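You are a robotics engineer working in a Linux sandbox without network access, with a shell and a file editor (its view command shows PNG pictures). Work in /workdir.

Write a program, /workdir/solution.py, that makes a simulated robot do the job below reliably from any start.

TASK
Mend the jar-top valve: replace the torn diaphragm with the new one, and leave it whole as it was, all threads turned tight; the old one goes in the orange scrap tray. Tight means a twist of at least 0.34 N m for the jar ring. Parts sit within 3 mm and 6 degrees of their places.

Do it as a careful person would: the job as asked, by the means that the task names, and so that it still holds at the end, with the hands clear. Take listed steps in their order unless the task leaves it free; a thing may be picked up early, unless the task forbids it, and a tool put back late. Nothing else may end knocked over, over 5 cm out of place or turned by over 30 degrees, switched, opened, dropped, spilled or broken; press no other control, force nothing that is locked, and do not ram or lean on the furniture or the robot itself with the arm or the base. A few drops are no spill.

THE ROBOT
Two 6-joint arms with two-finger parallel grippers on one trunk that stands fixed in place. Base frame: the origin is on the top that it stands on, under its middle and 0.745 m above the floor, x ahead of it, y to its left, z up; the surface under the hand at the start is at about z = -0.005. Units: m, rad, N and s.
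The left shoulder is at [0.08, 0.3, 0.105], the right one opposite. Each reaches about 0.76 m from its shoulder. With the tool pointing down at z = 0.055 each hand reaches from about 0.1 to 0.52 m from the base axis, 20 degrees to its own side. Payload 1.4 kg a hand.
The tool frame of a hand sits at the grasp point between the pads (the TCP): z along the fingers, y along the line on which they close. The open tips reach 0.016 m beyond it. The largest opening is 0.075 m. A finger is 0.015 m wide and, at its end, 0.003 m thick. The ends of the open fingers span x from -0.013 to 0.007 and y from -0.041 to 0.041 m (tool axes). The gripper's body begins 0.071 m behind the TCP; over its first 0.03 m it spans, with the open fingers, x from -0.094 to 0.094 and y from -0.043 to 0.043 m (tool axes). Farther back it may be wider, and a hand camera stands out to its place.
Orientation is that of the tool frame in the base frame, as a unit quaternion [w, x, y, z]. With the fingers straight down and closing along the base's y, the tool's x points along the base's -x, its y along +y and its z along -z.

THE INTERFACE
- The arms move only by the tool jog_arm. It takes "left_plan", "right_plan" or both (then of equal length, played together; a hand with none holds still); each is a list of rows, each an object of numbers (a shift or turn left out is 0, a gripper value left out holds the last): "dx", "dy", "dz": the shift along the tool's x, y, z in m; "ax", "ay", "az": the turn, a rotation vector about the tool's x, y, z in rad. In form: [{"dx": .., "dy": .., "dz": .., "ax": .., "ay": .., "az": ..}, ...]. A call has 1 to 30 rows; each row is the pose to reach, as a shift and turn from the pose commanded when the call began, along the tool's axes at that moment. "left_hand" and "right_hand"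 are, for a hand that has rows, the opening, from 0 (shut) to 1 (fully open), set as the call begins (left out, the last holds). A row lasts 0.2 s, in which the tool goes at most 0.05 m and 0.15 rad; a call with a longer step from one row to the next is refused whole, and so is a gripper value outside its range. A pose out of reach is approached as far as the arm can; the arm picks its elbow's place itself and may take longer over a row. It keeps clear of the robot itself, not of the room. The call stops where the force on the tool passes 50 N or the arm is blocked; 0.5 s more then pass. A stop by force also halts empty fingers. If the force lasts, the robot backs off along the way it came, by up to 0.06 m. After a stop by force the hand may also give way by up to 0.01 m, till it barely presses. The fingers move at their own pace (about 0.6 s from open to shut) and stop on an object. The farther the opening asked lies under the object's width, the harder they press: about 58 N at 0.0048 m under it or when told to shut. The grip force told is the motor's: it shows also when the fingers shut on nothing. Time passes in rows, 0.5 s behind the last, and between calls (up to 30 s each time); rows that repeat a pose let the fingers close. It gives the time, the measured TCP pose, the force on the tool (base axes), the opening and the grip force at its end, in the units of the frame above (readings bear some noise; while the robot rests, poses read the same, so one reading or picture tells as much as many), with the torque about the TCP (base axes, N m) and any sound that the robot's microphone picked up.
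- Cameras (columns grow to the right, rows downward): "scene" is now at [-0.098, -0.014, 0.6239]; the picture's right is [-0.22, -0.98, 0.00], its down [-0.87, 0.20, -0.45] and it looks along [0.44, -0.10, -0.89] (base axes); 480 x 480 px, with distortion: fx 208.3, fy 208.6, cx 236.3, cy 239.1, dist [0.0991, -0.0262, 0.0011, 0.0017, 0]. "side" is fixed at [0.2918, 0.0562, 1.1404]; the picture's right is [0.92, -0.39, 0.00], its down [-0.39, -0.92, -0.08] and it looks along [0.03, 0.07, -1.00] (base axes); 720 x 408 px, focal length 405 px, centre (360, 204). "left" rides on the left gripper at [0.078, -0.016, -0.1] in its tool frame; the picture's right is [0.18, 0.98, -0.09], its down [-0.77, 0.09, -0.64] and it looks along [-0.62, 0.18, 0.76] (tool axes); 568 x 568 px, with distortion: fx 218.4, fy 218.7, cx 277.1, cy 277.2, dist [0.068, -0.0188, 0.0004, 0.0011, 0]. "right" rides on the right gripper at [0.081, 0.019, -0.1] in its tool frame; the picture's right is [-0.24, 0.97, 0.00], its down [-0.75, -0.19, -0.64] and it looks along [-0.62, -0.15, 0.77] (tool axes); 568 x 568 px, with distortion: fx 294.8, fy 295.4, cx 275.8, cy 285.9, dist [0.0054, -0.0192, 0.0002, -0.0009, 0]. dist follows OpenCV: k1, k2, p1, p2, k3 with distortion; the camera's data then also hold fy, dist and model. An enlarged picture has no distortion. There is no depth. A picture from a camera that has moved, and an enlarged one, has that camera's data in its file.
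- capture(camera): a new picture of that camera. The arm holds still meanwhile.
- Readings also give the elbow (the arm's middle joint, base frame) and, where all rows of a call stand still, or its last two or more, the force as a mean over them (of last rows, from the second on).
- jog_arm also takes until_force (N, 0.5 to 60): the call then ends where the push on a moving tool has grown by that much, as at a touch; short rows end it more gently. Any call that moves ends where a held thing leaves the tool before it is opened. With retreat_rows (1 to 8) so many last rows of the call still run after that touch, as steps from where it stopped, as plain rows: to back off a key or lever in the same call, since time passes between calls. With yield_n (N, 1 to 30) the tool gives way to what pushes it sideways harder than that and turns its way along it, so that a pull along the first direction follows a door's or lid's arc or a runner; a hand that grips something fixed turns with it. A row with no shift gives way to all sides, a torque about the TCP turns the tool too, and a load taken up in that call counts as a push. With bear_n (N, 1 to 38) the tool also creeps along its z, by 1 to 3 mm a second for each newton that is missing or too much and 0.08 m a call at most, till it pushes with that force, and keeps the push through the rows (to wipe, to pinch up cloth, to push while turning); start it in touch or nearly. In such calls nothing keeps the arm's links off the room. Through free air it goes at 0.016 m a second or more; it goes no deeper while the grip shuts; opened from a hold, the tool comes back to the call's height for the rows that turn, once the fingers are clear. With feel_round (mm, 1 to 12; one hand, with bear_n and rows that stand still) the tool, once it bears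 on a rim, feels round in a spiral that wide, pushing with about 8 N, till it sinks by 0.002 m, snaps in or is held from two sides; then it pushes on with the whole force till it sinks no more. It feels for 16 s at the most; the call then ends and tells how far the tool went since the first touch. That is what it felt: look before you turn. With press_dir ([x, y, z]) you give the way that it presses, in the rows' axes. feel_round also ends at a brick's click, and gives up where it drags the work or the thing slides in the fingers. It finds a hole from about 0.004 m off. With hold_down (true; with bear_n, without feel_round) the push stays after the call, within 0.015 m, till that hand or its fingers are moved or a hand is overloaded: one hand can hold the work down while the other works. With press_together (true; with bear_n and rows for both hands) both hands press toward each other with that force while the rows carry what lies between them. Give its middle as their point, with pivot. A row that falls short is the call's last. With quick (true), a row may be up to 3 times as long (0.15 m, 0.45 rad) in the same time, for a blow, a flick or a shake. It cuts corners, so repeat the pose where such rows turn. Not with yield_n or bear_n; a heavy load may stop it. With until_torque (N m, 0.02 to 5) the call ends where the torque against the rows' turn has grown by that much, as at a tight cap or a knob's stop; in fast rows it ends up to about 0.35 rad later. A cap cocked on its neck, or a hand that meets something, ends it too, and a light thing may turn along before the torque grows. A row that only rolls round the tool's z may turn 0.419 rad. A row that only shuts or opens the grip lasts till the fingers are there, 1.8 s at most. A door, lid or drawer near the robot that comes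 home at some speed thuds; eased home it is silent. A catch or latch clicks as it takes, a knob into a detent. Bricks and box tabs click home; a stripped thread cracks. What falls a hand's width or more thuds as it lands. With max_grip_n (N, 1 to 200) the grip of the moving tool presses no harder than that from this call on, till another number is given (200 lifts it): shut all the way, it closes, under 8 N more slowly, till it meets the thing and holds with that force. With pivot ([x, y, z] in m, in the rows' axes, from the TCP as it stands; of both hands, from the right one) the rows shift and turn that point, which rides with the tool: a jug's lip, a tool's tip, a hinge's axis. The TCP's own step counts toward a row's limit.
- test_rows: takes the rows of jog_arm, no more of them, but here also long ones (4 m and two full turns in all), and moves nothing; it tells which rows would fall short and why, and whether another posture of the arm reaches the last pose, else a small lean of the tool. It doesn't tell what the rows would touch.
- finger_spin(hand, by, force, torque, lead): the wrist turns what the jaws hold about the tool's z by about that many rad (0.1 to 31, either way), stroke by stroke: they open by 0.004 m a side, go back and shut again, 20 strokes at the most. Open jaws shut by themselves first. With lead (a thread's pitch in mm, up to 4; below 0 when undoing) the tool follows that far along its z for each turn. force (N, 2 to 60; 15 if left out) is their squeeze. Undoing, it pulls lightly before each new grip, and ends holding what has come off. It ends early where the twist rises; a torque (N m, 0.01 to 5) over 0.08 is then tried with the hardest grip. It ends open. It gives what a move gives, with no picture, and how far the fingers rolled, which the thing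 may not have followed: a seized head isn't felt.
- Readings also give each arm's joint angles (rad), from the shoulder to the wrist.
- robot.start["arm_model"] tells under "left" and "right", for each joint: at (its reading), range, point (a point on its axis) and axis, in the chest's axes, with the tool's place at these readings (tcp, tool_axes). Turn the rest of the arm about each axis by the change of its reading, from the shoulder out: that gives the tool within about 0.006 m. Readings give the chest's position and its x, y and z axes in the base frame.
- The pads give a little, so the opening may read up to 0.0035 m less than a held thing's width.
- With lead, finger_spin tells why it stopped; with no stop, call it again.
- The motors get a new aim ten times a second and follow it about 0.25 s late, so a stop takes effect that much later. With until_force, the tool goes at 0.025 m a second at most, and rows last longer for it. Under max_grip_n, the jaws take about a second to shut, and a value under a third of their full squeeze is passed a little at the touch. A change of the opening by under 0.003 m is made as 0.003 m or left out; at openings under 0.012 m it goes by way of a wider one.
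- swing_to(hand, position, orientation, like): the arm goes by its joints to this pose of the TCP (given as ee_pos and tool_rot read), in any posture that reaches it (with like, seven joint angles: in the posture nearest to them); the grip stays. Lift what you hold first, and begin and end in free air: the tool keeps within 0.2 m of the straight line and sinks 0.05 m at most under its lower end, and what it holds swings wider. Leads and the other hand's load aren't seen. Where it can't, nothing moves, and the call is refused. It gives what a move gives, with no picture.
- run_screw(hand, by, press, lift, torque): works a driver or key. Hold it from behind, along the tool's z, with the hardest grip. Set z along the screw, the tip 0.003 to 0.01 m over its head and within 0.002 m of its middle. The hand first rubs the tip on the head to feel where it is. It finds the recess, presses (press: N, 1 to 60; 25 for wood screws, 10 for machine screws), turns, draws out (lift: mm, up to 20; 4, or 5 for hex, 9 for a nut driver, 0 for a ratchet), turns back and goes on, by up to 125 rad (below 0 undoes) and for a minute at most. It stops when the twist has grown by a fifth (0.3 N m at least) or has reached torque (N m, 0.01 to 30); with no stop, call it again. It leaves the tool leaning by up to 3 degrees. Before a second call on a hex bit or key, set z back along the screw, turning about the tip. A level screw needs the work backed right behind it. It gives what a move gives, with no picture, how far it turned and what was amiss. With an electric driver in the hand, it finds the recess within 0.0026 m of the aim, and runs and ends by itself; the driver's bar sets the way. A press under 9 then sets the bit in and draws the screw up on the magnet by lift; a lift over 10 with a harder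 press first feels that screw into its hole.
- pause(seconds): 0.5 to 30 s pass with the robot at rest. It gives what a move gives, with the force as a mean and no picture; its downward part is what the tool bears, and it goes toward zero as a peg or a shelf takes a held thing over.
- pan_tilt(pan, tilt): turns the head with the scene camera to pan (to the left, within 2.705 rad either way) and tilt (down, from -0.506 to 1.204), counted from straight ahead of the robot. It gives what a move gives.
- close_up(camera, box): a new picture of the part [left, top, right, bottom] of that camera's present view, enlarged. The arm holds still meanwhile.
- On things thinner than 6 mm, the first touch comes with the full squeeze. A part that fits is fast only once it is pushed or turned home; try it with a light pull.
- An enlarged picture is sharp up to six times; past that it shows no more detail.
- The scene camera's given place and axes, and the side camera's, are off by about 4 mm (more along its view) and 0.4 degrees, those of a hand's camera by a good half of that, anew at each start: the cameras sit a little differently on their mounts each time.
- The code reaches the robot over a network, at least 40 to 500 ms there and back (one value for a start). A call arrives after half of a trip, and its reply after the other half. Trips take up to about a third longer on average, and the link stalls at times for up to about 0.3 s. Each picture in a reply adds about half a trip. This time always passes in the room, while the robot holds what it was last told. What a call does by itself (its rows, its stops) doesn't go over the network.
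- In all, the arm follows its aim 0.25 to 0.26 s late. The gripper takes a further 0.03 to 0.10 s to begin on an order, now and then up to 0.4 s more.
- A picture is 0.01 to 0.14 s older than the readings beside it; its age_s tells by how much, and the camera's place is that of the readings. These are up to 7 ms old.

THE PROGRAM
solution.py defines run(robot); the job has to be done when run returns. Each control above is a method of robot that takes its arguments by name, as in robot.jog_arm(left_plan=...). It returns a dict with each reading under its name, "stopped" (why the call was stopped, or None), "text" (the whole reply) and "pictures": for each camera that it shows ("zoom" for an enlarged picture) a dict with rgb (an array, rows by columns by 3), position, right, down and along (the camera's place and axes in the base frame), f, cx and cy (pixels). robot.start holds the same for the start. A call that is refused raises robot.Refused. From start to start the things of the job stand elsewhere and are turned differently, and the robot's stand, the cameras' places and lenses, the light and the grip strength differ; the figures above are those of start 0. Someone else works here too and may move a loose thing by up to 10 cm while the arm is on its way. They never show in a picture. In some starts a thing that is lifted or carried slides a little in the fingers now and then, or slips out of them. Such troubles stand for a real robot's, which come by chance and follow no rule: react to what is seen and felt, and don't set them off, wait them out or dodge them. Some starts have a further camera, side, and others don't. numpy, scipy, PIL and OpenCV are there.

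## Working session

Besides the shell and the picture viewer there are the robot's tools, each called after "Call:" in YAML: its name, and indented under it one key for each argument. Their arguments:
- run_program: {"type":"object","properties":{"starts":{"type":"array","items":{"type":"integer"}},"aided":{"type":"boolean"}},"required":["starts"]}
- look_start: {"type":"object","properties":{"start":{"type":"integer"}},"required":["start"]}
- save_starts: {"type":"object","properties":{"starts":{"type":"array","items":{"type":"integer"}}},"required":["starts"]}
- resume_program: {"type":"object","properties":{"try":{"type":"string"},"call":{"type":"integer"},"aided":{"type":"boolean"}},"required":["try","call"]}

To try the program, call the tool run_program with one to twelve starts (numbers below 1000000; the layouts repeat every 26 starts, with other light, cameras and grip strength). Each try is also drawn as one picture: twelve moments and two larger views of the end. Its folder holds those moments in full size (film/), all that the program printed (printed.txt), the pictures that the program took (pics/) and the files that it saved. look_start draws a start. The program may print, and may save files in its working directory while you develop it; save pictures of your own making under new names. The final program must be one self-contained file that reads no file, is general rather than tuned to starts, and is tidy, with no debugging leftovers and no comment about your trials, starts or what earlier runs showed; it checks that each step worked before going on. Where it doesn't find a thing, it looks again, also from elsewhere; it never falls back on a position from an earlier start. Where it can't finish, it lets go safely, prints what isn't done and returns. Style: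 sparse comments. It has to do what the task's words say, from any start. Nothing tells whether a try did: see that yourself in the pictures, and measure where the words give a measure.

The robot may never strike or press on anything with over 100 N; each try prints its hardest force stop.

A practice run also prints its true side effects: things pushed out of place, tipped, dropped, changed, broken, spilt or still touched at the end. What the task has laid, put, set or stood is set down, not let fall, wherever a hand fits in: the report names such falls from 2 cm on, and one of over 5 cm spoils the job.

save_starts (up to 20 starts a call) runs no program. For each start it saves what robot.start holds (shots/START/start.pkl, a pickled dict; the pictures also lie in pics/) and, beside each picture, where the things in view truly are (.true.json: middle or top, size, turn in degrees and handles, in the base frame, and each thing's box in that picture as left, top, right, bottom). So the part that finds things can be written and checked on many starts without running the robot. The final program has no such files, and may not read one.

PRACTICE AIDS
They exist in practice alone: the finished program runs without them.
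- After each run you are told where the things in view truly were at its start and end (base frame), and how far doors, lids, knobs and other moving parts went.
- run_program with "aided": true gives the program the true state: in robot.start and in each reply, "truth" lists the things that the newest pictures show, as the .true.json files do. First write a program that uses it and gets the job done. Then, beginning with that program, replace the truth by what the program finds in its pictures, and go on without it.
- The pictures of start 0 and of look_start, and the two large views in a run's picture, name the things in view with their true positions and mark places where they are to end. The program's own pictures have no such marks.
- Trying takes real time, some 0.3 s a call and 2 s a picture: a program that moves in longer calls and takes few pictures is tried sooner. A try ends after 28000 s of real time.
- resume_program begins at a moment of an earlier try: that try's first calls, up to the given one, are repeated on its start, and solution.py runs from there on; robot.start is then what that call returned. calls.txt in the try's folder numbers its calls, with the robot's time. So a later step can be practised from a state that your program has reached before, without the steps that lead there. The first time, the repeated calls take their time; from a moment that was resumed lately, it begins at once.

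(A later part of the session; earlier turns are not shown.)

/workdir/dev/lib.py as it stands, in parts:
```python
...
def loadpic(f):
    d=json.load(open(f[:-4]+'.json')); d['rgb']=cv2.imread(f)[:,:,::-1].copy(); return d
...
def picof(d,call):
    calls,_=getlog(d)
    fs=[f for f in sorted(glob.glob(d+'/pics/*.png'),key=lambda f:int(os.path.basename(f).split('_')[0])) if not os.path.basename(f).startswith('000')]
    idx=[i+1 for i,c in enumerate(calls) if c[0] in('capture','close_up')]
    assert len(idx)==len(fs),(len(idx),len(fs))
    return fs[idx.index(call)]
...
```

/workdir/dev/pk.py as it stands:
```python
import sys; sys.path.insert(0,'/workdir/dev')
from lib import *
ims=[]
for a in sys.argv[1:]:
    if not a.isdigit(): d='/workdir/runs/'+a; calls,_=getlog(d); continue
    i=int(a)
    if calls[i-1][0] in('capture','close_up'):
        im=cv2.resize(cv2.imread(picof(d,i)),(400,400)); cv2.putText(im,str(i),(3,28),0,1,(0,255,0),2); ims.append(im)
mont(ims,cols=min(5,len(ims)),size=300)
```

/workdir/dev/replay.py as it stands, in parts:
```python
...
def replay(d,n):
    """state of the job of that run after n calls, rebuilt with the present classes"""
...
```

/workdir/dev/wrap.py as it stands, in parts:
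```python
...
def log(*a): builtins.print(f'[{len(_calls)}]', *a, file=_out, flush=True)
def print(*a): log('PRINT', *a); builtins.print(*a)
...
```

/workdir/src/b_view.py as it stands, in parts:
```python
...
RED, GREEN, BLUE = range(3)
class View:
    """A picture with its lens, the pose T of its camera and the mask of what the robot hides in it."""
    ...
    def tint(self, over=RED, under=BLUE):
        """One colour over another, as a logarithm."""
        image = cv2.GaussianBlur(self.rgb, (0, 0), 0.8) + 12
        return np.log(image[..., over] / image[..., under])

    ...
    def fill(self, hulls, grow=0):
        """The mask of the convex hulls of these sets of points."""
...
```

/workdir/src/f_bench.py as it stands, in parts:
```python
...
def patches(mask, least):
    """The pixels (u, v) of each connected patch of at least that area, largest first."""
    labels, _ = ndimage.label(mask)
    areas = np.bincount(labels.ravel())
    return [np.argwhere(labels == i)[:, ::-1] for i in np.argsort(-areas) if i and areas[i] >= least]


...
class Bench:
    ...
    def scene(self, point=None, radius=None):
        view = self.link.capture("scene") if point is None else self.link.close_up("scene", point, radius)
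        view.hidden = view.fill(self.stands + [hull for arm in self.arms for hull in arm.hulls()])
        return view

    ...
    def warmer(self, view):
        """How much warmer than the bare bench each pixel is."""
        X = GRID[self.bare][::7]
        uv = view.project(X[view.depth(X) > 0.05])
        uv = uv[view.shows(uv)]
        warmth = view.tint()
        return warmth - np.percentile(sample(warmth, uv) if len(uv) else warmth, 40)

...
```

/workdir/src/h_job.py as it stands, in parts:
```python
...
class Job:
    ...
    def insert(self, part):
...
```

Call:
run_program:
  starts: [26,27,28,29,31,32,34,35,36,39]
  aided: true

```text
start 26: the program ran to its end; ended at 874 s after 465 calls; force stops 0; side effects: none; picture: runs/035_start26/film.png
truly, at the start (base frame, m): new diaphragm middle [0.082, -0.137, 0.006], turned 171.0 degrees; valve bonnet middle [0.353, 0.129, 0.074], turned -102.0 degrees; jar ring middle [0.353, 0.129, 0.053], turned -16.0 degrees; orange scrap tray top [0.302, -0.168, -0.001], turned -107.0 degrees; scrap tray middle [0.302, -0.168, 0.01], turned -107.0 degrees; leaflet middle [0.644, 0.199, 0.128], turned -119.0 degrees
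truly, at the end (base frame, m): new diaphragm middle [0.354, 0.129, 0.051], turned 128.0 degrees; valve bonnet middle [0.353, 0.129, 0.074], turned -91.0 degrees; jar ring middle [0.353, 0.129, 0.052], turned -113.0 degrees; torn diaphragm middle [0.302, -0.165, 0.01], turned -133.0 degrees; orange scrap tray top [0.301, -0.167, -0.001], turned -107.0 degrees; scrap tray middle [0.301, -0.167, 0.01], turned -107.0 degrees; leaflet middle [0.644, 0.199, 0.128], turned -119.0 degrees

start 27: the program ran to its end; ended at 801 s after 494 calls; force stops 0; side effects: none; picture: runs/035_start27/film.png
truly, at the start (base frame, m): new diaphragm middle [0.0, 0.089, 0.002], turned 96.0 degrees; valve bonnet middle [0.28, 0.121, 0.07], turned -98.0 degrees; jar ring middle [0.28, 0.121, 0.049], turned 61.0 degrees; orange scrap tray top [0.241, -0.178, -0.006], turned -81.0 degrees; scrap tray middle [0.241, -0.178, 0.005], turned -81.0 degrees; leaflet middle [0.486, 0.024, 0.13], turned -96.0 degrees
truly, at the end (base frame, m): new diaphragm middle [0.28, 0.12, 0.047], turned -101.0 degrees; valve bonnet middle [0.28, 0.121, 0.07], turned -91.0 degrees; jar ring middle [0.28, 0.121, 0.048], turned -65.0 degrees; torn diaphragm middle [0.24, -0.18, 0.006], turned 155.0 degrees; orange scrap tray top [0.241, -0.178, -0.006], turned -81.0 degrees; scrap tray middle [0.241, -0.178, 0.005], turned -81.0 degrees; leaflet middle [0.486, 0.024, 0.13], turned -96.0 degrees

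start 28: the program ran to its end; ended at 1562 s after 674 calls; force stops 0; side effects: none; picture: runs/035_start28/film.png
truly, at the start (base frame, m): new diaphragm middle [0.593, -0.22, 0.006], turned 0.0 degrees; valve bonnet middle [0.294, 0.145, 0.073], turned -86.0 degrees; jar ring middle [0.294, 0.145, 0.052], turned -86.0 degrees; orange scrap tray top [0.306, -0.111, -0.002], turned -2.0 degrees; scrap tray middle [0.306, -0.111, 0.009], turned -2.0 degrees; leaflet middle [0.609, 0.126, 0.125], turned -89.0 degrees
truly, at the end (base frame, m): new diaphragm middle [0.294, 0.144, 0.051], turned 15.0 degrees; valve bonnet middle [0.294, 0.145, 0.073], turned -6.0 degrees; jar ring middle [0.294, 0.145, 0.052], turned -91.0 degrees; torn diaphragm middle [0.306, -0.112, 0.01], turned -87.0 degrees; orange scrap tray top [0.306, -0.111, -0.002], turned -2.0 degrees; scrap tray middle [0.306, -0.111, 0.009], turned -2.0 degrees

start 29: the program ran to its end; ended at 1232 s after 843 calls; force stops 0; side effects: none; picture: runs/035_start29/film.png
truly, at the start (base frame, m): new diaphragm middle [0.187, 0.171, 0.008], turned -179.0 degrees; valve bonnet middle [0.257, 0.141, 0.077], turned -82.0 degrees; jar ring middle [0.257, 0.141, 0.055], turned -82.0 degrees; orange scrap tray top [0.322, -0.169, 0.0], turned -74.0 degrees; leaflet middle [0.528, 0.172, 0.13], turned -90.0 degrees; scrap tray middle [0.322, -0.169, 0.01], turned -74.0 degrees
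truly, at the end (base frame, m): new diaphragm middle [0.257, 0.142, 0.054], turned 173.0 degrees; valve bonnet middle [0.257, 0.142, 0.077], turned -84.0 degrees; jar ring middle [0.257, 0.141, 0.055], turned -120.0 degrees; torn diaphragm middle [0.319, -0.17, 0.012], turned 158.0 degrees; orange scrap tray top [0.322, -0.169, 0.0], turned -74.0 degrees; scrap tray middle [0.322, -0.169, 0.01], turned -74.0 degrees; leaflet middle [0.528, 0.172, 0.13], turned -90.0 degrees

start 31: the program ran to its end; ended at 803 s after 508 calls; force stops 0; side effects: none; picture: runs/035_start31/film.png
truly, at the start (base frame, m): new diaphragm middle [0.021, -0.113, 0.004], turned -123.0 degrees; valve bonnet middle [0.318, 0.089, 0.077], turned -123.0 degrees; jar ring middle [0.318, 0.089, 0.054], turned -123.0 degrees; orange scrap tray top [0.162, -0.192, -0.004], turned -134.0 degrees; scrap tray middle [0.162, -0.192, 0.006], turned -134.0 degrees; leaflet middle [0.541, 0.036, 0.132], turned -123.0 degrees
truly, at the end (base frame, m): new diaphragm middle [0.317, 0.09, 0.053], turned -138.0 degrees; valve bonnet middle [0.317, 0.09, 0.077], turned -121.0 degrees; jar ring middle [0.318, 0.089, 0.054], turned 165.0 degrees; torn diaphragm middle [0.164, -0.192, 0.008], turned 176.0 degrees; orange scrap tray top [0.162, -0.192, -0.004], turned -134.0 degrees; scrap tray middle [0.162, -0.192, 0.006], turned -134.0 degrees; leaflet middle [0.541, 0.036, 0.132], turned -123.0 degrees

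start 32: the program ran to its end; ended at 711 s after 432 calls; force stops 0; side effects: none; picture: runs/035_start32/film.png
truly, at the start (base frame, m): new diaphragm middle [0.179, 0.189, 0.012], turned -99.0 degrees; valve bonnet middle [0.293, 0.078, 0.087], turned -79.0 degrees; jar ring middle [0.293, 0.078, 0.065], turned 96.0 degrees; orange scrap tray top [0.366, -0.232, 0.003], turned -82.0 degrees; scrap tray middle [0.366, -0.232, 0.014], turned -82.0 degrees; leaflet middle [0.596, 0.242, 0.143], turned -80.0 degrees
truly, at the end (base frame, m): new diaphragm middle [0.293, 0.078, 0.062], turned -129.0 degrees; valve bonnet middle [0.292, 0.078, 0.087], turned -83.0 degrees; jar ring middle [0.293, 0.078, 0.063], turned 58.0 degrees; torn diaphragm middle [0.366, -0.231, 0.016], turned -123.0 degrees; orange scrap tray top [0.366, -0.232, 0.003], turned -82.0 degrees; scrap tray middle [0.366, -0.232, 0.014], turned -82.0 degrees; leaflet middle [0.596, 0.242, 0.143], turned -80.0 degrees

start 34: the program ran to its end; ended at 869 s after 586 calls; force stops 0; side effects: none; picture: runs/035_start34/film.png
truly, at the start (base frame, m): new diaphragm middle [0.443, 0.168, 0.006], turned 92.0 degrees; valve bonnet middle [0.352, 0.21, 0.075], turned -96.0 degrees; jar ring middle [0.352, 0.21, 0.054], turned 74.0 degrees; orange scrap tray top [0.326, -0.121, -0.001], turned -98.0 degrees; scrap tray middle [0.326, -0.121, 0.009], turned -98.0 degrees; leaflet middle [0.708, 0.203, 0.133], turned -94.0 degrees
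truly, at the end (base frame, m): new diaphragm middle [0.351, 0.21, 0.052], turned -145.0 degrees; valve bonnet middle [0.352, 0.209, 0.075], turned -71.0 degrees; jar ring middle [0.352, 0.21, 0.053], turned -142.0 degrees; torn diaphragm middle [0.327, -0.122, 0.01], turned -112.0 degrees; orange scrap tray top [0.326, -0.121, -0.001], turned -98.0 degrees; scrap tray middle [0.326, -0.121, 0.009], turned -98.0 degrees

start 35: the program ran to its end; ended at 734 s after 463 calls; force stops 0; side effects: none; picture: runs/035_start35/film.png
truly, at the start (base frame, m): new diaphragm middle [0.068, 0.132, 0.009], turned 49.0 degrees; valve bonnet middle [0.312, 0.147, 0.08], turned -92.0 degrees; jar ring middle [0.312, 0.147, 0.059], turned 95.0 degrees; orange scrap tray top [0.3, -0.144, 0.001], turned -79.0 degrees; scrap tray middle [0.3, -0.144, 0.012], turned -79.0 degrees; leaflet middle [0.616, 0.065, 0.129], turned -80.0 degrees
truly, at the end (base frame, m): new diaphragm middle [0.312, 0.147, 0.056], turned 65.0 degrees; valve bonnet middle [0.312, 0.148, 0.08], turned -92.0 degrees; jar ring middle [0.312, 0.147, 0.057], turned -15.0 degrees; torn diaphragm middle [0.298, -0.147, 0.013], turned 148.0 degrees; orange scrap tray top [0.3, -0.144, 0.001], turned -79.0 degrees; scrap tray middle [0.3, -0.144, 0.012], turned -79.0 degrees

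start 36: the program ran to its end; ended at 674 s after 432 calls; force stops 0; side effects: none; picture: runs/035_start36/film.png
truly, at the start (base frame, m): new diaphragm middle [0.083, -0.038, 0.008], turned -94.0 degrees; valve bonnet middle [0.268, 0.263, 0.081], turned -88.0 degrees; jar ring middle [0.268, 0.263, 0.059], turned 99.0 degrees; orange scrap tray top [0.293, -0.018, 0.0], turned -78.0 degrees; leaflet middle [0.597, 0.264, 0.129], turned -91.0 degrees; scrap tray middle [0.293, -0.018, 0.01], turned -78.0 degrees
truly, at the end (base frame, m): new diaphragm middle [0.268, 0.263, 0.056], turned -45.0 degrees; valve bonnet middle [0.268, 0.263, 0.081], turned -88.0 degrees; jar ring middle [0.268, 0.263, 0.058], turned -129.0 degrees; torn diaphragm middle [0.294, -0.019, 0.012], turned -133.0 degrees; orange scrap tray top [0.293, -0.018, 0.0], turned -78.0 degrees; scrap tray middle [0.293, -0.018, 0.01], turned -78.0 degrees; leaflet middle [0.597, 0.264, 0.129], turned -91.0 degrees

start 39: the program ran to its end; ended at 49 s after 18 calls; force stops 0; side effects: none; picture: runs/035_start39/film.png
truly, at the start (base frame, m): new diaphragm middle [0.243, -0.093, 0.003], turned 30.0 degrees; valve bonnet middle [0.256, 0.09, 0.075], turned -105.0 degrees; jar ring middle [0.256, 0.09, 0.053], turned -64.0 degrees; orange scrap tray top [0.194, -0.218, -0.005], turned -100.0 degrees; scrap tray middle [0.194, -0.218, 0.005], turned -100.0 degrees; leaflet middle [0.56, 0.053, 0.123], turned -114.0 degrees
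truly, at the end (base frame, m): new diaphragm middle [0.243, -0.093, 0.003], turned 30.0 degrees; valve bonnet middle [0.256, 0.09, 0.075], turned -105.0 degrees; jar ring middle [0.256, 0.09, 0.053], turned -64.0 degrees; orange scrap tray top [0.194, -0.218, -0.005], turned -100.0 degrees; scrap tray middle [0.194, -0.218, 0.005], turned -100.0 degrees
Stopped: the scrap tray is not to be seen. Not done: jar ring out of the valve; bonnet out of the valve; spring out of the valve; torn diaphragm into the scrap tray; new diaphragm into the valve; spring into the valve; bonnet into the valve; jar ring into the valve.
```

```bash
cd /workdir/dev && python3 pk.py 035_start39 $(seq 1 18); cat ../runs/035_start39/out.txt | cut -c1-120 | head -12; ls ../shots | wc -l; ls ../shots | tr '\n' ' '; cat replay.py | head -40
```

```text
[0] > prepare
[3] < follow l at [234.1 375.6 152.1] h 23 lean 0 err [-0.9  1.7  2.1] [ 0.5 -0.2 -0.1] F [3.2 0.8 2.2] Mz 0.03 w 75.0 
[4] < follow r at [ 236.2 -374.2  156. ] h -23 lean 0 err [ 1.2 -0.2  6. ] [ 0.  -0.1 -0. ] F [2.5 0.4 1.1] Mz -0.03 w 7
[7] > find_tray
[9] < follow l at [164.2 459.4 155.4] h 57 lean 0 err [ 1.6 -0.4  5.4] [-0.  -0.  -0.2] F [-0.2 -0.6  0. ] Mz 0.05 w 75.
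[10] < follow r at [ 183.1 -445.8  153.2] h -50 lean 0 err [1.3 0.2 3.2] [-0.3  0.   0.2] F [ 0.8  0.9 -0.5] Mz 0.02 w 7
[13] < follow l at [228.4 210.3 153. ] h -28 lean 0 err [1.6 1.5 3. ] [-0.1 -0.3  0.4] F [-0.1  0.5  1.4] Mz 0.0 w 75.0 
[15] < follow r at [ 226.8 -207.9  152.9] h 28 lean 0 err [0.  1.1 2.9] [-0.  -0.3 -0.3] F [1.6 0.8 1.4] Mz 0.0 w 75.0 
[16] TROUBLE in find_tray the scrap tray is not to be seen
[16] PRINT Stopped: the scrap tray is not to be seen. Not done: jar ring out of the valve; bonnet out of the valve; spri
[17] < follow l at [236.2 373.4 154.6] h 23 lean 0 err [ 1.2 -0.4  4.6] [ 0.2  0.1 -0.1] F [ 0.2 -0.3  0.1] Mz 0.0 w 75.
[18] < follow r at [ 235.2 -373.3  152. ] h -22 lean 0 err [0.2 0.8 2. ] [-0.4  0.3  0.5] F [-0.5  0.7  0. ] Mz 0.04 w 7
40
0 1 10 11 12 13 14 15 16 17 18 19 2 20 21 22 23 24 25 26 27 28 29 3 30 31 32 33 34 35 36 37 38 39 4 5 6 7 8 9 from lib import *
class Halt(BaseException): pass
class Replay:
    class Refused(Exception): pass
    def __init__(s,d,n):
        s.d,s.n,s.i=d,n,0; s.calls=getlog(d)[0]
        f=d+'/start.pkl'
        s.start=pickle.load(open(f if os.path.exists(f) else '/workdir/shots/'+d.split('start')[-1]+'/start.pkl','rb'))
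    def __getattr__(s,name):
        def f(**kw):
            if s.i>=s.n: raise Halt
            c=s.calls[s.i]; s.i+=1
            assert c[0]==name,(s.i,c[0],name)
            r=dict(c[2],pictures={})
            if name in('capture','close_up'): r['pictures']={kw['camera'] if name=='capture' else 'zoom':loadpic(picof(s.d,s.i))}
            return r
        return f
def replay(d,n):
    """state of the job of that run after n calls, rebuilt with the present classes"""
    ns={'__name__':'__main__'}; exec(open(d+'/solution.py').read().split('# ======== development')[0],ns)
    keep={}; init=ns['Job'].__init__
    def grab(self,robot): init(self,robot); keep['job']=self
    ns['Job'].__init__=grab
    try: ns['run'](Replay(d,n))
    except Halt: pass
    j=keep['job']; G=globals(); b=j.bench
    P={ns[k]:G[k] for k in 'RING BONNET SPRING TORN NEW'.split()}; S={id(k.shape):v.shape for k,v in P.items()}; S[id(ns['FIXTURE'])]=FIXTURE
    T=lambda t: t and Thing(S[id(t.shape)],t.T,t.scale)
    for o in (j,b,j.link,*j.arms,*[a.chain for a in j.arms]): o.__class__=G[type(o).__name__]
    b.valve=T(b.valve); j.load=T(j.load); b.seated=[P[p] for p in b.seated]; b.loose={P[p]:T(t) for p,t in b.loose.items()}
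    return j
```

View /tmp/a.png

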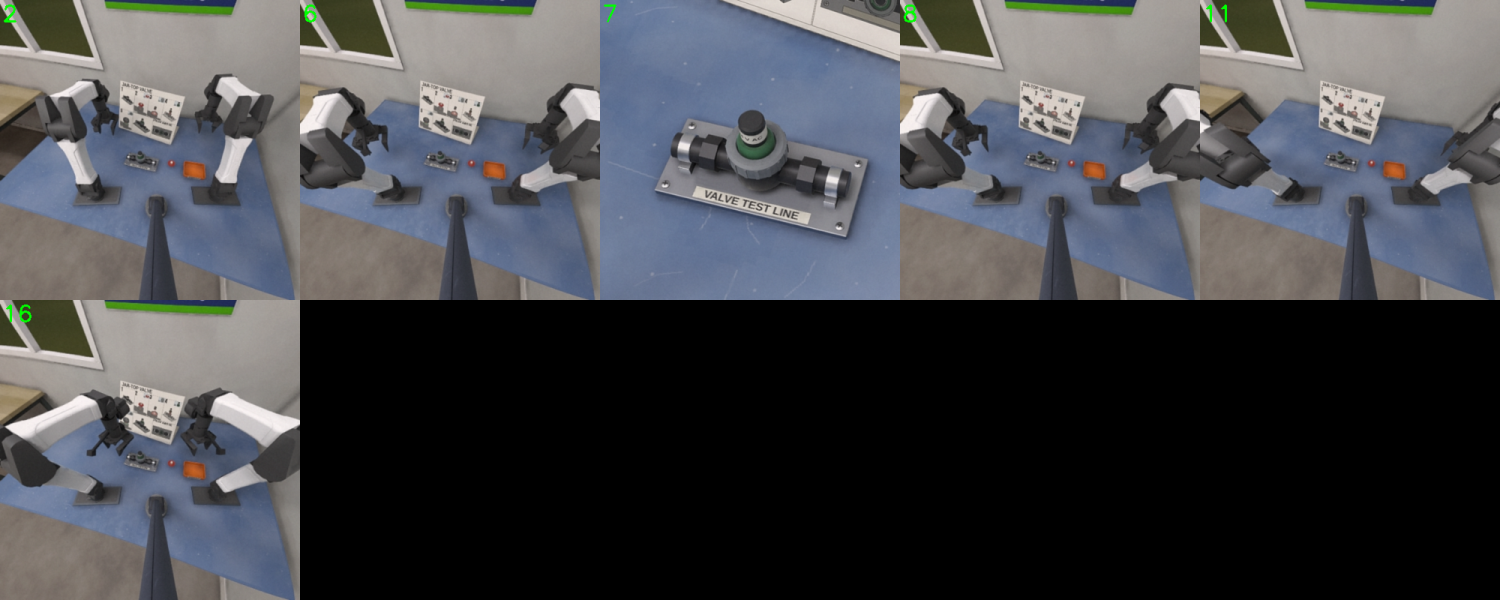

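```bash
cd /workdir/dev && cat > /tmp/t.py <<'E'
import sys; sys.path.insert(0,'/workdir/dev')
from replay import *
d='/workdir/runs/035_start39'; j=replay(d,7); b=j.bench
j.link.capture=lambda c: View(loadpic(picof(d,8))); view=b.scene()
orange = (b.warmer(view) > 0.85) & ~view.hidden & ~view.fill([b.leaflet])
yellow = np.log((view.rgb[..., GREEN] + 12) / (view.rgb[..., BLUE] + 12))
print('median',np.median(yellow[orange]))
for uv in patches(orange,30): print(len(uv),uv.mean(0),np.median(yellow[uv[:,1],uv[:,0]]).round(2),np.median(view.tint(RED,GREEN)[uv[:,1],uv[:,0]]).round(2))
E
python3 /tmp/t.py
```

```text
median 1.609438
1851 [273.12  13.06] 1.73 -0.64
816 [310.65 271.83] 0.71 0.64
44 [273.77 262.16] 0.09 0.67
33 [114.48  66.33] 0.54 0.0
```

Call:
save_starts:
  starts: [2000,2001,2002,2003,2004,2005,2006,2007,2008,2009,2010,2011,2012,2013,2014,2015,2016,2017,2018,2019]

```text
shots/2000: start.pkl, pics/000_scene.true.json, pics/000_right.true.json, pics/000_left.true.json, pics/000_side.true.json
shots/2001: start.pkl, pics/000_scene.true.json, pics/000_right.true.json, pics/000_left.true.json, pics/000_side.true.json
shots/2002: start.pkl, pics/000_scene.true.json, pics/000_right.true.json, pics/000_left.true.json, pics/000_side.true.json
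shots/2003: start.pkl, pics/000_scene.true.json, pics/000_right.true.json, pics/000_left.true.json, pics/000_side.true.json
shots/2004: start.pkl, pics/000_scene.true.json, pics/000_right.true.json, pics/000_left.true.json, pics/000_side.true.json
shots/2005: start.pkl, pics/000_scene.true.json, pics/000_right.true.json, pics/000_left.true.json, pics/000_side.true.json
shots/2006: start.pkl, pics/000_scene.true.json, pics/000_right.true.json, pics/000_left.true.json, pics/000_side.true.json
shots/2007: start.pkl, pics/000_scene.true.json, pics/000_right.true.json, pics/000_left.true.json, pics/000_side.true.json
shots/2008: start.pkl, pics/000_scene.true.json, pics/000_right.true.json, pics/000_left.true.json, pics/000_side.true.json
shots/2009: start.pkl, pics/000_scene.true.json, pics/000_right.true.json, pics/000_left.true.json, pics/000_side.true.json
shots/2010: start.pkl, pics/000_scene.true.json, pics/000_right.true.json, pics/000_left.true.json, pics/000_side.true.json
shots/2011: start.pkl, pics/000_scene.true.json, pics/000_right.true.json, pics/000_left.true.json, pics/000_side.true.json
shots/2012: start.pkl, pics/000_scene.true.json, pics/000_right.true.json, pics/000_left.true.json, pics/000_side.true.json
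shots/2013: start.pkl, pics/000_scene.true.json, pics/000_right.true.json, pics/000_left.true.json, pics/000_side.true.json
shots/2014: start.pkl, pics/000_scene.true.json, pics/000_right.true.json, pics/000_left.true.json, pics/000_side.true.json
shots/2015: start.pkl, pics/000_scene.true.json, pics/000_right.true.json, pics/000_left.true.json, pics/000_side.true.json
shots/2016: start.pkl, pics/000_scene.true.json, pics/000_right.true.json, pics/000_left.true.json, pics/000_side.true.json
shots/2017: start.pkl, pics/000_scene.true.json, pics/000_right.true.json, pics/000_left.true.json, pics/000_side.true.json
shots/2018: start.pkl, pics/000_scene.true.json, pics/000_right.true.json, pics/000_left.true.json, pics/000_side.true.json
shots/2019: start.pkl, pics/000_scene.true.json, pics/000_right.true.json, pics/000_left.true.json, pics/000_side.true.json
```

```bash
cd /workdir && ls && ls dev && wc -l src/*.py && cat src/f_bench.py
```

```text
__pycache__
dev
old
pics
runs
shots
solution.py
src
start0
base0.py
build.sh
cam0.py
drops.py
e1.py
e2.py
e3.py
e4.py
e5.py
e6.py
ed.py
final_v1.py
ins.py
keep.py
lib.py
mont.py
off.py
pics.py
pk.py
replay.py
rp.py
sf.py
shapefit.py
span.sh
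src_good1
src_good2
src_good3
sum.sh
t.py
t_coil.py
t_coil2.py
t_col.py
t_id.py
t_neg.py
t_neg.sh
t_plan.py
t_valve.py
t_wall.py
tight.sh
unused.py
wrap.py
x_drop.py
x_drop2.py
x_drop3.py
x_drop4.py
x_keep.py
x_res.py
x_torque.py
  104 src/a_geom.py
  139 src/b_view.py
  202 src/c_shapes.py
  107 src/d_locate.py
  273 src/e_arm.py
  286 src/f_bench.py
   94 src/g_plan.py
  625 src/h_job.py
 1830 total
# ---------------------------------------------------------------- what is on the bench

# All poses are counted as if the bench lay at this height; the arms are calibrated to that.
BENCH = -0.005
CELL = 0.004
GRID = np.stack(np.meshgrid(np.arange(-0.25, 1.0, CELL), np.arange(-0.8, 0.8, CELL), BENCH, indexing="ij"), -1)[:, :, 0]
TRAY_WALL, TRAY_FLOOR = 0.029, 0.004
PARKED = 0.4
# How well a lost part has to fit to be worth a try, and for its way of lying to be beyond doubt.
LIKELY, SURE = 0.28, 0.44


def slab(outline, height):
    """The hull over an outline, from the bench up."""
    return np.vstack([outline * [1, 1, 0] + UP * (BENCH + z) for z in (-0.01, height)])


def inset(corners, by):
    return corners + by * unit(corners.mean(0) - corners)


def mast(foot, pole):
    return [slab(circle(foot, 0), 0.048), np.vstack([circle(pole, 0), circle(pole, 0.4) - [0.06, 0, 0]])]


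def best_places(layers, yaws, count):
    """The poses on the bench that collect most from layers of (map, box in the pose's frame, weight)."""
    offsets = np.dstack(np.meshgrid(*[np.arange(-75, 76) * CELL] * 2, indexing="ij"))
    scores = []
    for yaw in yaws:
        x, y = np.moveaxis(offsets @ rz(yaw)[:2, :2], -1, 0)
        score = 0
        for layer, (x0, x1, y0, y1), weight in layers:
            box = np.float32((abs(x) >= x0) & (abs(x) < x1) & (y >= y0) & (y < y1))
            score = score + weight * cv2.filter2D(np.float32(layer), -1, box / box.sum())
        scores.append(score)
    best, places = np.max(scores, 0), []
    for _ in range(count):
        cell = np.unravel_index(best.argmax(), best.shape)
        places.append(pose(rz(yaws[np.argmax([score[cell] for score in scores])]), GRID[cell]))
        best[norm(GRID - GRID[cell]) < 0.06] = -np.inf
    return places


def patches(mask, least):
    """The pixels (u, v) of each connected patch of at least that area, largest first."""
    labels, _ = ndimage.label(mask)
    areas = np.bincount(labels.ravel())
    return [np.argwhere(labels == i)[:, ::-1] for i in np.argsort(-areas) if i and areas[i] >= least]


class Obstacles:
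    """Convex hulls, for telling how far balls keep from them."""

    def __init__(self, hulls):
        faces = [np.unique(ConvexHull(X).equations.round(4), axis=0) for X in hulls]
        self.faces, self.firsts = np.vstack(faces), np.cumsum([0] + [len(f) for f in faces[:-1]])

    def room(self, balls):
        heights = balls[:, :3] @ self.faces[:, :3].T + self.faces[:, 3]
        return (np.maximum.reduceat(heights, self.firsts, 1).min(1) - balls[:, 3]).min()


class Bench:
    """Where everything is, as last seen. A part is seated in the valve, loose, or else not known."""

    def __init__(self, link, arms):
        self.link, self.arms = link, arms
        self.valve = self.tray = self.leaflet = self.bare = self.edges = None
        self.seated, self.loose, self.touches = [TORN, SPRING, BONNET, RING], {}, []
        self.stands = mast(0.054, 0.031)
        for arm in arms:
            self.stands += [slab(rectangle(-0.045, 0.045, -0.106, 0.106, 0) + arm.base, 0.026),
                            slab(circle(0.05, 0) + arm.base, 0.16)]

    def in_valve(self, part, height=None):
        lift = (part.seat if height is None else height) * self.valve.scale
        return Thing(part.shape, self.valve.T @ pose(p=lift * UP), self.valve.scale)

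    def height(self, thing):
        return self.valve.local(thing.point(0))[2]

    def in_mouth(self, point):
        return norm((point - self.valve.middle)[:2]) < 0.028

    def in_place(self, part):
        thing, seat = self.loose[part], self.in_valve(part)
        return norm(thing.middle - seat.middle) < 0.0024 and lean(inv(seat.T) @ thing.T) < 0.02 + 0.08 * part.play

    def thing(self, part):
        return self.in_valve(part) if part in self.seated else self.loose.get(part)

    def forget(self, part):
        self.seated = [other for other in self.seated if other is not part]
        self.loose.pop(part, None)

    def things(self, but=()):
        """The valve and the parts, leaving out these parts; FIXTURE leaves out the valve with all in it."""
        parts = list(self.loose) if FIXTURE in but else self.seated + list(self.loose)
        return [self.valve] * (FIXTURE not in but) + [self.thing(part) for part in parts if part not in but]

    def parking(self, arm, azimuth=PARKED):
        """The hand drawn in and swung outward by azimuth, or by as much of it as keeps it over the bench."""
        for angle in np.linspace(azimuth, 0, 9) * np.sign(arm.base[1]):
            T = arm.eased(pose(rz(angle) @ DOWN, arm.base + rz(angle) @ [0.19, 0, 0.15]))
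            if self.edge_room(arm.balls(T, OPEN)) > 0.005:
                break
        return T

    def obstacles(self, arm, but, ahead):
        """What is in the arm's way; when planning ahead, the other arm counts as parked."""
        hulls = self.stands + [self.leaflet]
        for thing in self.things(but):
            hulls += thing.hulls() if thing is self.valve else [np.vstack(thing.hulls())]
        if self.tray is not None:
            inner = inset(self.tray, 0.008)
            hulls += [slab(np.vstack([self.tray[[i - 1, i]], inner[[i - 1, i]]]), TRAY_WALL) for i in range(4)]
        hulls += [np.vstack(other.hulls(self.parking(other) if ahead else None))
                  for other in self.arms if other is not arm]
        return Obstacles(hulls)

    def scene(self, point=None, radius=None):
        view = self.link.capture("scene") if point is None else self.link.close_up("scene", point, radius)
        view.hidden = view.fill(self.stands + [hull for arm in self.arms for hull in arm.hulls()])
        return view

    def find_top(self, view):
        """Find the bare bench and its edges, beyond which there may be walls. Gives a map of what covers it."""
        uv = view.project(GRID)
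        warmth = sample(view.tint(), uv)
        level = np.percentile(warmth[norm(GRID - [0.2, 0, 0]) < 0.2], 35)
        covered = np.where(view.inside(uv), np.clip((warmth - level - 0.08) / 0.12, 0, 1), 1)
        self.bare = ~ndimage.binary_opening(covered > 0.7, disc(1))
        top = GRID[ndimage.binary_opening(covered < 0.7, disc(4))]
        free = np.vstack([top, top - [0.5, 0, 0], *(hull for arm in self.arms for hull in arm.hulls())])
        self.edges = ConvexHull(free[:, :2]).equations
        return covered

    def edge_room(self, balls):
        return -((balls[:, :2] @ self.edges[:, :2].T + self.edges[:, 2]).max(1) + balls[:, 3]).max()

    def survey(self):
        """Find the leaflet and the valve in a picture of the whole scene."""
        view = self.scene()
        uv, covered = view.project(GRID), self.find_top(view)
        grey = np.log(sample(view.rgb.mean(2), uv) + 20)
        printed = np.minimum(abs(grey - cv2.GaussianBlur(grey, (0, 0), 3)) / 0.1, 1) * (sample(view.hidden, uv) < 0.5)
        self.find_leaflet(covered, printed)
        plate = [(covered, (0, 0.09, -0.04, 0.04), 1), (covered, (0, 0.09, -0.07, -0.05), -0.35),
                 (covered, (0.11, 0.13, -0.04, 0.04), -0.35), (covered, (0.04, 0.1, 0.055, 0.075), -0.3),
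                 (printed, (0, 0.09, -0.04, 0.04), 0.5)]
        for T in best_places(plate, np.radians(np.arange(-180, 0, 7.5)), 4):
            if self.find_valve(T):
                return True
        return False

    def find_leaflet(self, covered, printed):
        """The leaflet stands on its front edge and leans back by 30 degrees."""
        sheet = [(covered, (0, 0.18, 0, 0.03), 1), (covered, (0, 0.18, -0.025, 0), -1),
                 (covered, (0.24, 0.28, -0.01, 0.03), -0.3), (printed * covered, (0, 0.18, 0.05, 0.28), 1.5)]
        T = best_places(sheet, np.radians(np.arange(-150, -29, 3)), 1)[0]
        along = np.arange(-0.3, 0.3, CELL)
        cells = (apply(T, along[:, None] * [1, 0, 0] + [0, 0.016, 0]) - GRID[0, 0])[:, 1::-1] / CELL
        free = along[sample(covered, cells) < 0.5]
        left, right = free[free < -0.15].max(initial=-0.3) - 0.005, free[free > 0.15].min(initial=0.3) + 0.005
        self.leaflet = apply(T, [[x, y, z] for x in (left, right) for y, z in ((-0.012, 0), (0.155, 0.3), (0.22, 0))])

    def find_valve(self, T):
        view = self.scene(T[:3, 3] + 0.04 * UP, 0.15)
        fits = []
        for turn, scale in product((0, np.pi), (0.96 * MM, 1.04 * MM)):
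            self.valve = Thing(FIXTURE, T @ pose(rz(turn)), scale)
            fits.append(locate(view, self.valve, 0.012, 0.015, 0.005, self.things()[1:], spin=0.07))
        valve, found = max(fits, key=quality)
        ratio = (BENCH - view.eye[2]) / (valve.T[2, 3] - view.eye[2])
        yaw = np.arctan2(valve.T[1, 0], valve.T[0, 0])
        self.valve = Thing(FIXTURE, pose(rz(yaw), view.eye + ratio * (valve.T[:3, 3] - view.eye)), ratio * valve.scale)
        return found > 0.35

    def warmer(self, view):
        """How much warmer than the bare bench each pixel is."""
        X = GRID[self.bare][::7]
        uv = view.project(X[view.depth(X) > 0.05])
        uv = uv[view.shows(uv)]
        warmth = view.tint()
        return warmth - np.percentile(sample(warmth, uv) if len(uv) else warmth, 40)

    def find_tray(self, view):
        """Take the tray's rim from the orange patch in view."""
        orange = (self.warmer(view) > 0.85) & ~view.hidden & ~view.fill([self.leaflet])
        if orange.sum() < 50:
            return False
        yellow = np.log((view.rgb[..., GREEN] + 12) / (view.rgb[..., BLUE] + 12))
        orange &= yellow > np.median(yellow[orange]) - 0.25
        for uv in patches(ndimage.binary_opening(orange, disc(1)), 50)[:3]:
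            box = cv2.minAreaRect(np.float32(view.at_height(uv, BENCH + 0.8 * TRAY_WALL)[:, :2]))
            if 0.06 < min(box[1]) and max(box[1]) < 0.17:
                self.tray = np.c_[cv2.boxPoints(box), np.full(4, BENCH)]
                return True
        return False

    def floor(self, point):
        """The height of the flat thing under point; of the bench, as it was felt near there."""
        if (abs(self.valve.local(point)[:2]) < FIXTURE.corners[2, :2]).all():
            return BENCH + FIXTURE.thickness * self.valve.scale
        if self.depth_in_tray(point) > 0:
            return BENCH + TRAY_FLOOR
        weights = [1 / (0.01 + norm((touch - point)[:2])) ** 3 for touch in self.touches]
        return np.average([BENCH] + [touch[2] for touch in self.touches], weights=[0.12 ** -3] + weights)

    def depth_in_tray(self, point):
        return cv2.pointPolygonTest(np.float32(self.tray[:, :2] / MM), tuple(point[:2] / MM), True) * MM

    def strays(self, view, part):
        """Points where view shows something unexplained of about the part's size, the largest first."""
        warmth = self.warmer(view)
        metre = view.f[0] / view.depth(view.at_height([view.width / 2, view.height / 2], BENCH))
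        known = view.fill([hull for thing in self.things([part]) for hull in thing.hulls()], 0.003 * metre)
        if part is NEW:
            odd = (warmth > 0.6) & (view.tint(RED, GREEN) > 0.32)
        else:
            odd = (warmth > 0.13) & ~known & ~view.hidden
        odd &= ~view.fill([slab(self.tray, TRAY_WALL)], 0.003 * metre) & ~view.fill([self.leaflet])
        tray = view.fill([inset(self.tray, 0.012) + TRAY_WALL * UP]) & ~known & ~view.hidden
        if tray.any():
            yellow = view.tint(GREEN, BLUE)
            odd |= tray & (yellow < np.median(yellow[tray]) - 0.35)
        size = np.hypot(part.shape.radius, part.shape.top / 2) * self.valve.scale
        for uv in patches(ndimage.binary_closing(odd, disc(0.003 * metre + 1)), 0.25 * (size * metre) ** 2):
            centre, radius = cv2.minEnclosingCircle(np.float32(uv))
            point = view.at_height(centre, BENCH + 0.012)
            if 0.4 < radius * view.depth(point) / view.f[0] / size < 1.8 and view.overlooks(point):
                yield point

    def identify(self, view, part, point):
        """The part in the way of lying that fits view best near point, and how well."""
        fits, others, uv = [], self.things([part]), view.project(point)
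        coloured = np.ones_like(view.hidden)
        for colour, least, most in part.tints:
            tint = view.tint(RED, colour)
            coloured &= (least < tint) & (tint < most)
        for tilts in (part.rests, range(15, 180, 30)):
            guesses = []
            for tilt in np.radians(tilts):
                for yaw in np.linspace(0, 2 * np.pi, int(1.5 + 11 * np.sin(tilt)), endpoint=False):
                    thing = self.lying(part, rz(yaw) @ rexp([0, tilt, 0]), point)
                    thing = thing.at(moved(thing.T, view.at_height(uv, thing.middle[2]) - thing.middle))
                    guess = locate(view, thing, 0.009, 0.004, 0.15, others, roughly=True)
                    guesses.append(judged(view, guess, others, 8))
            for thing, _ in sorted(guesses, key=quality)[-4:]:
                thing, found = judged(view, locate(view, thing, 0.002, 0.0018, 0.08, others), others, 3)
                covered = view.fill(thing.hulls())
                fits.append((thing, found * min(coloured[covered].sum() / (0.25 * covered.sum() + 1), 1)))
            if max(map(quality, fits)) > SURE:
                break
        return max(fits, key=quality)

    def lying(self, part, R, point):
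        """The part, turned by R, resting with its middle over point."""
        thing = Thing(part.shape, pose(R), self.valve.scale)
        floor = self.in_valve(part, part.rest).T[2, 3] if self.in_mouth(point) else self.floor(point)
        return thing.at(pose(R, np.r_[(point - thing.middle)[:2], floor - thing.heights().min()]))

    def rested(self, part, R, point):
        """The part as it comes to rest over point when it is let go turned by R."""
        rest = min(np.radians(part.rests), key=lambda rest: abs(rest - lean(R) + 0.01))
        return self.lying(part, tilted(R, rest), point)

    def spots(self, part, arms, ends, count):
        """Bare places for the part, in the open and in easy reach of arms, the nearest to ends first."""
        free = self.bare & (norm(GRID - self.tray.mean(0)) > 0.075)
        for other, thing in self.loose.items():
            if other is not part:
                free &= norm((GRID - thing.middle)[..., :2]) > thing.size + 0.012
        X = GRID[ndimage.distance_transform_edt(free) * CELL > part.shape.radius * MM + 0.024]
        faces = ConvexHull(self.leaflet).equations
        reach = norm(X[:, None] - [arm.base for arm in arms])
        cramped = np.c_[0.17 - norm(X), 0.1 - (X @ faces[:, :3].T + faces[:, 3]).max(1), 0.19 - reach, reach - 0.43]
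        X = X[np.argsort(norm(X[:, None] - ends).mean(1) + 3 * np.maximum(cramped, 0).sum(1))]
        spots = []
        while len(X) and len(spots) < count:
            spots.append(X[0])
            X = X[norm(X - X[0]) > 0.04]
        return spots
```

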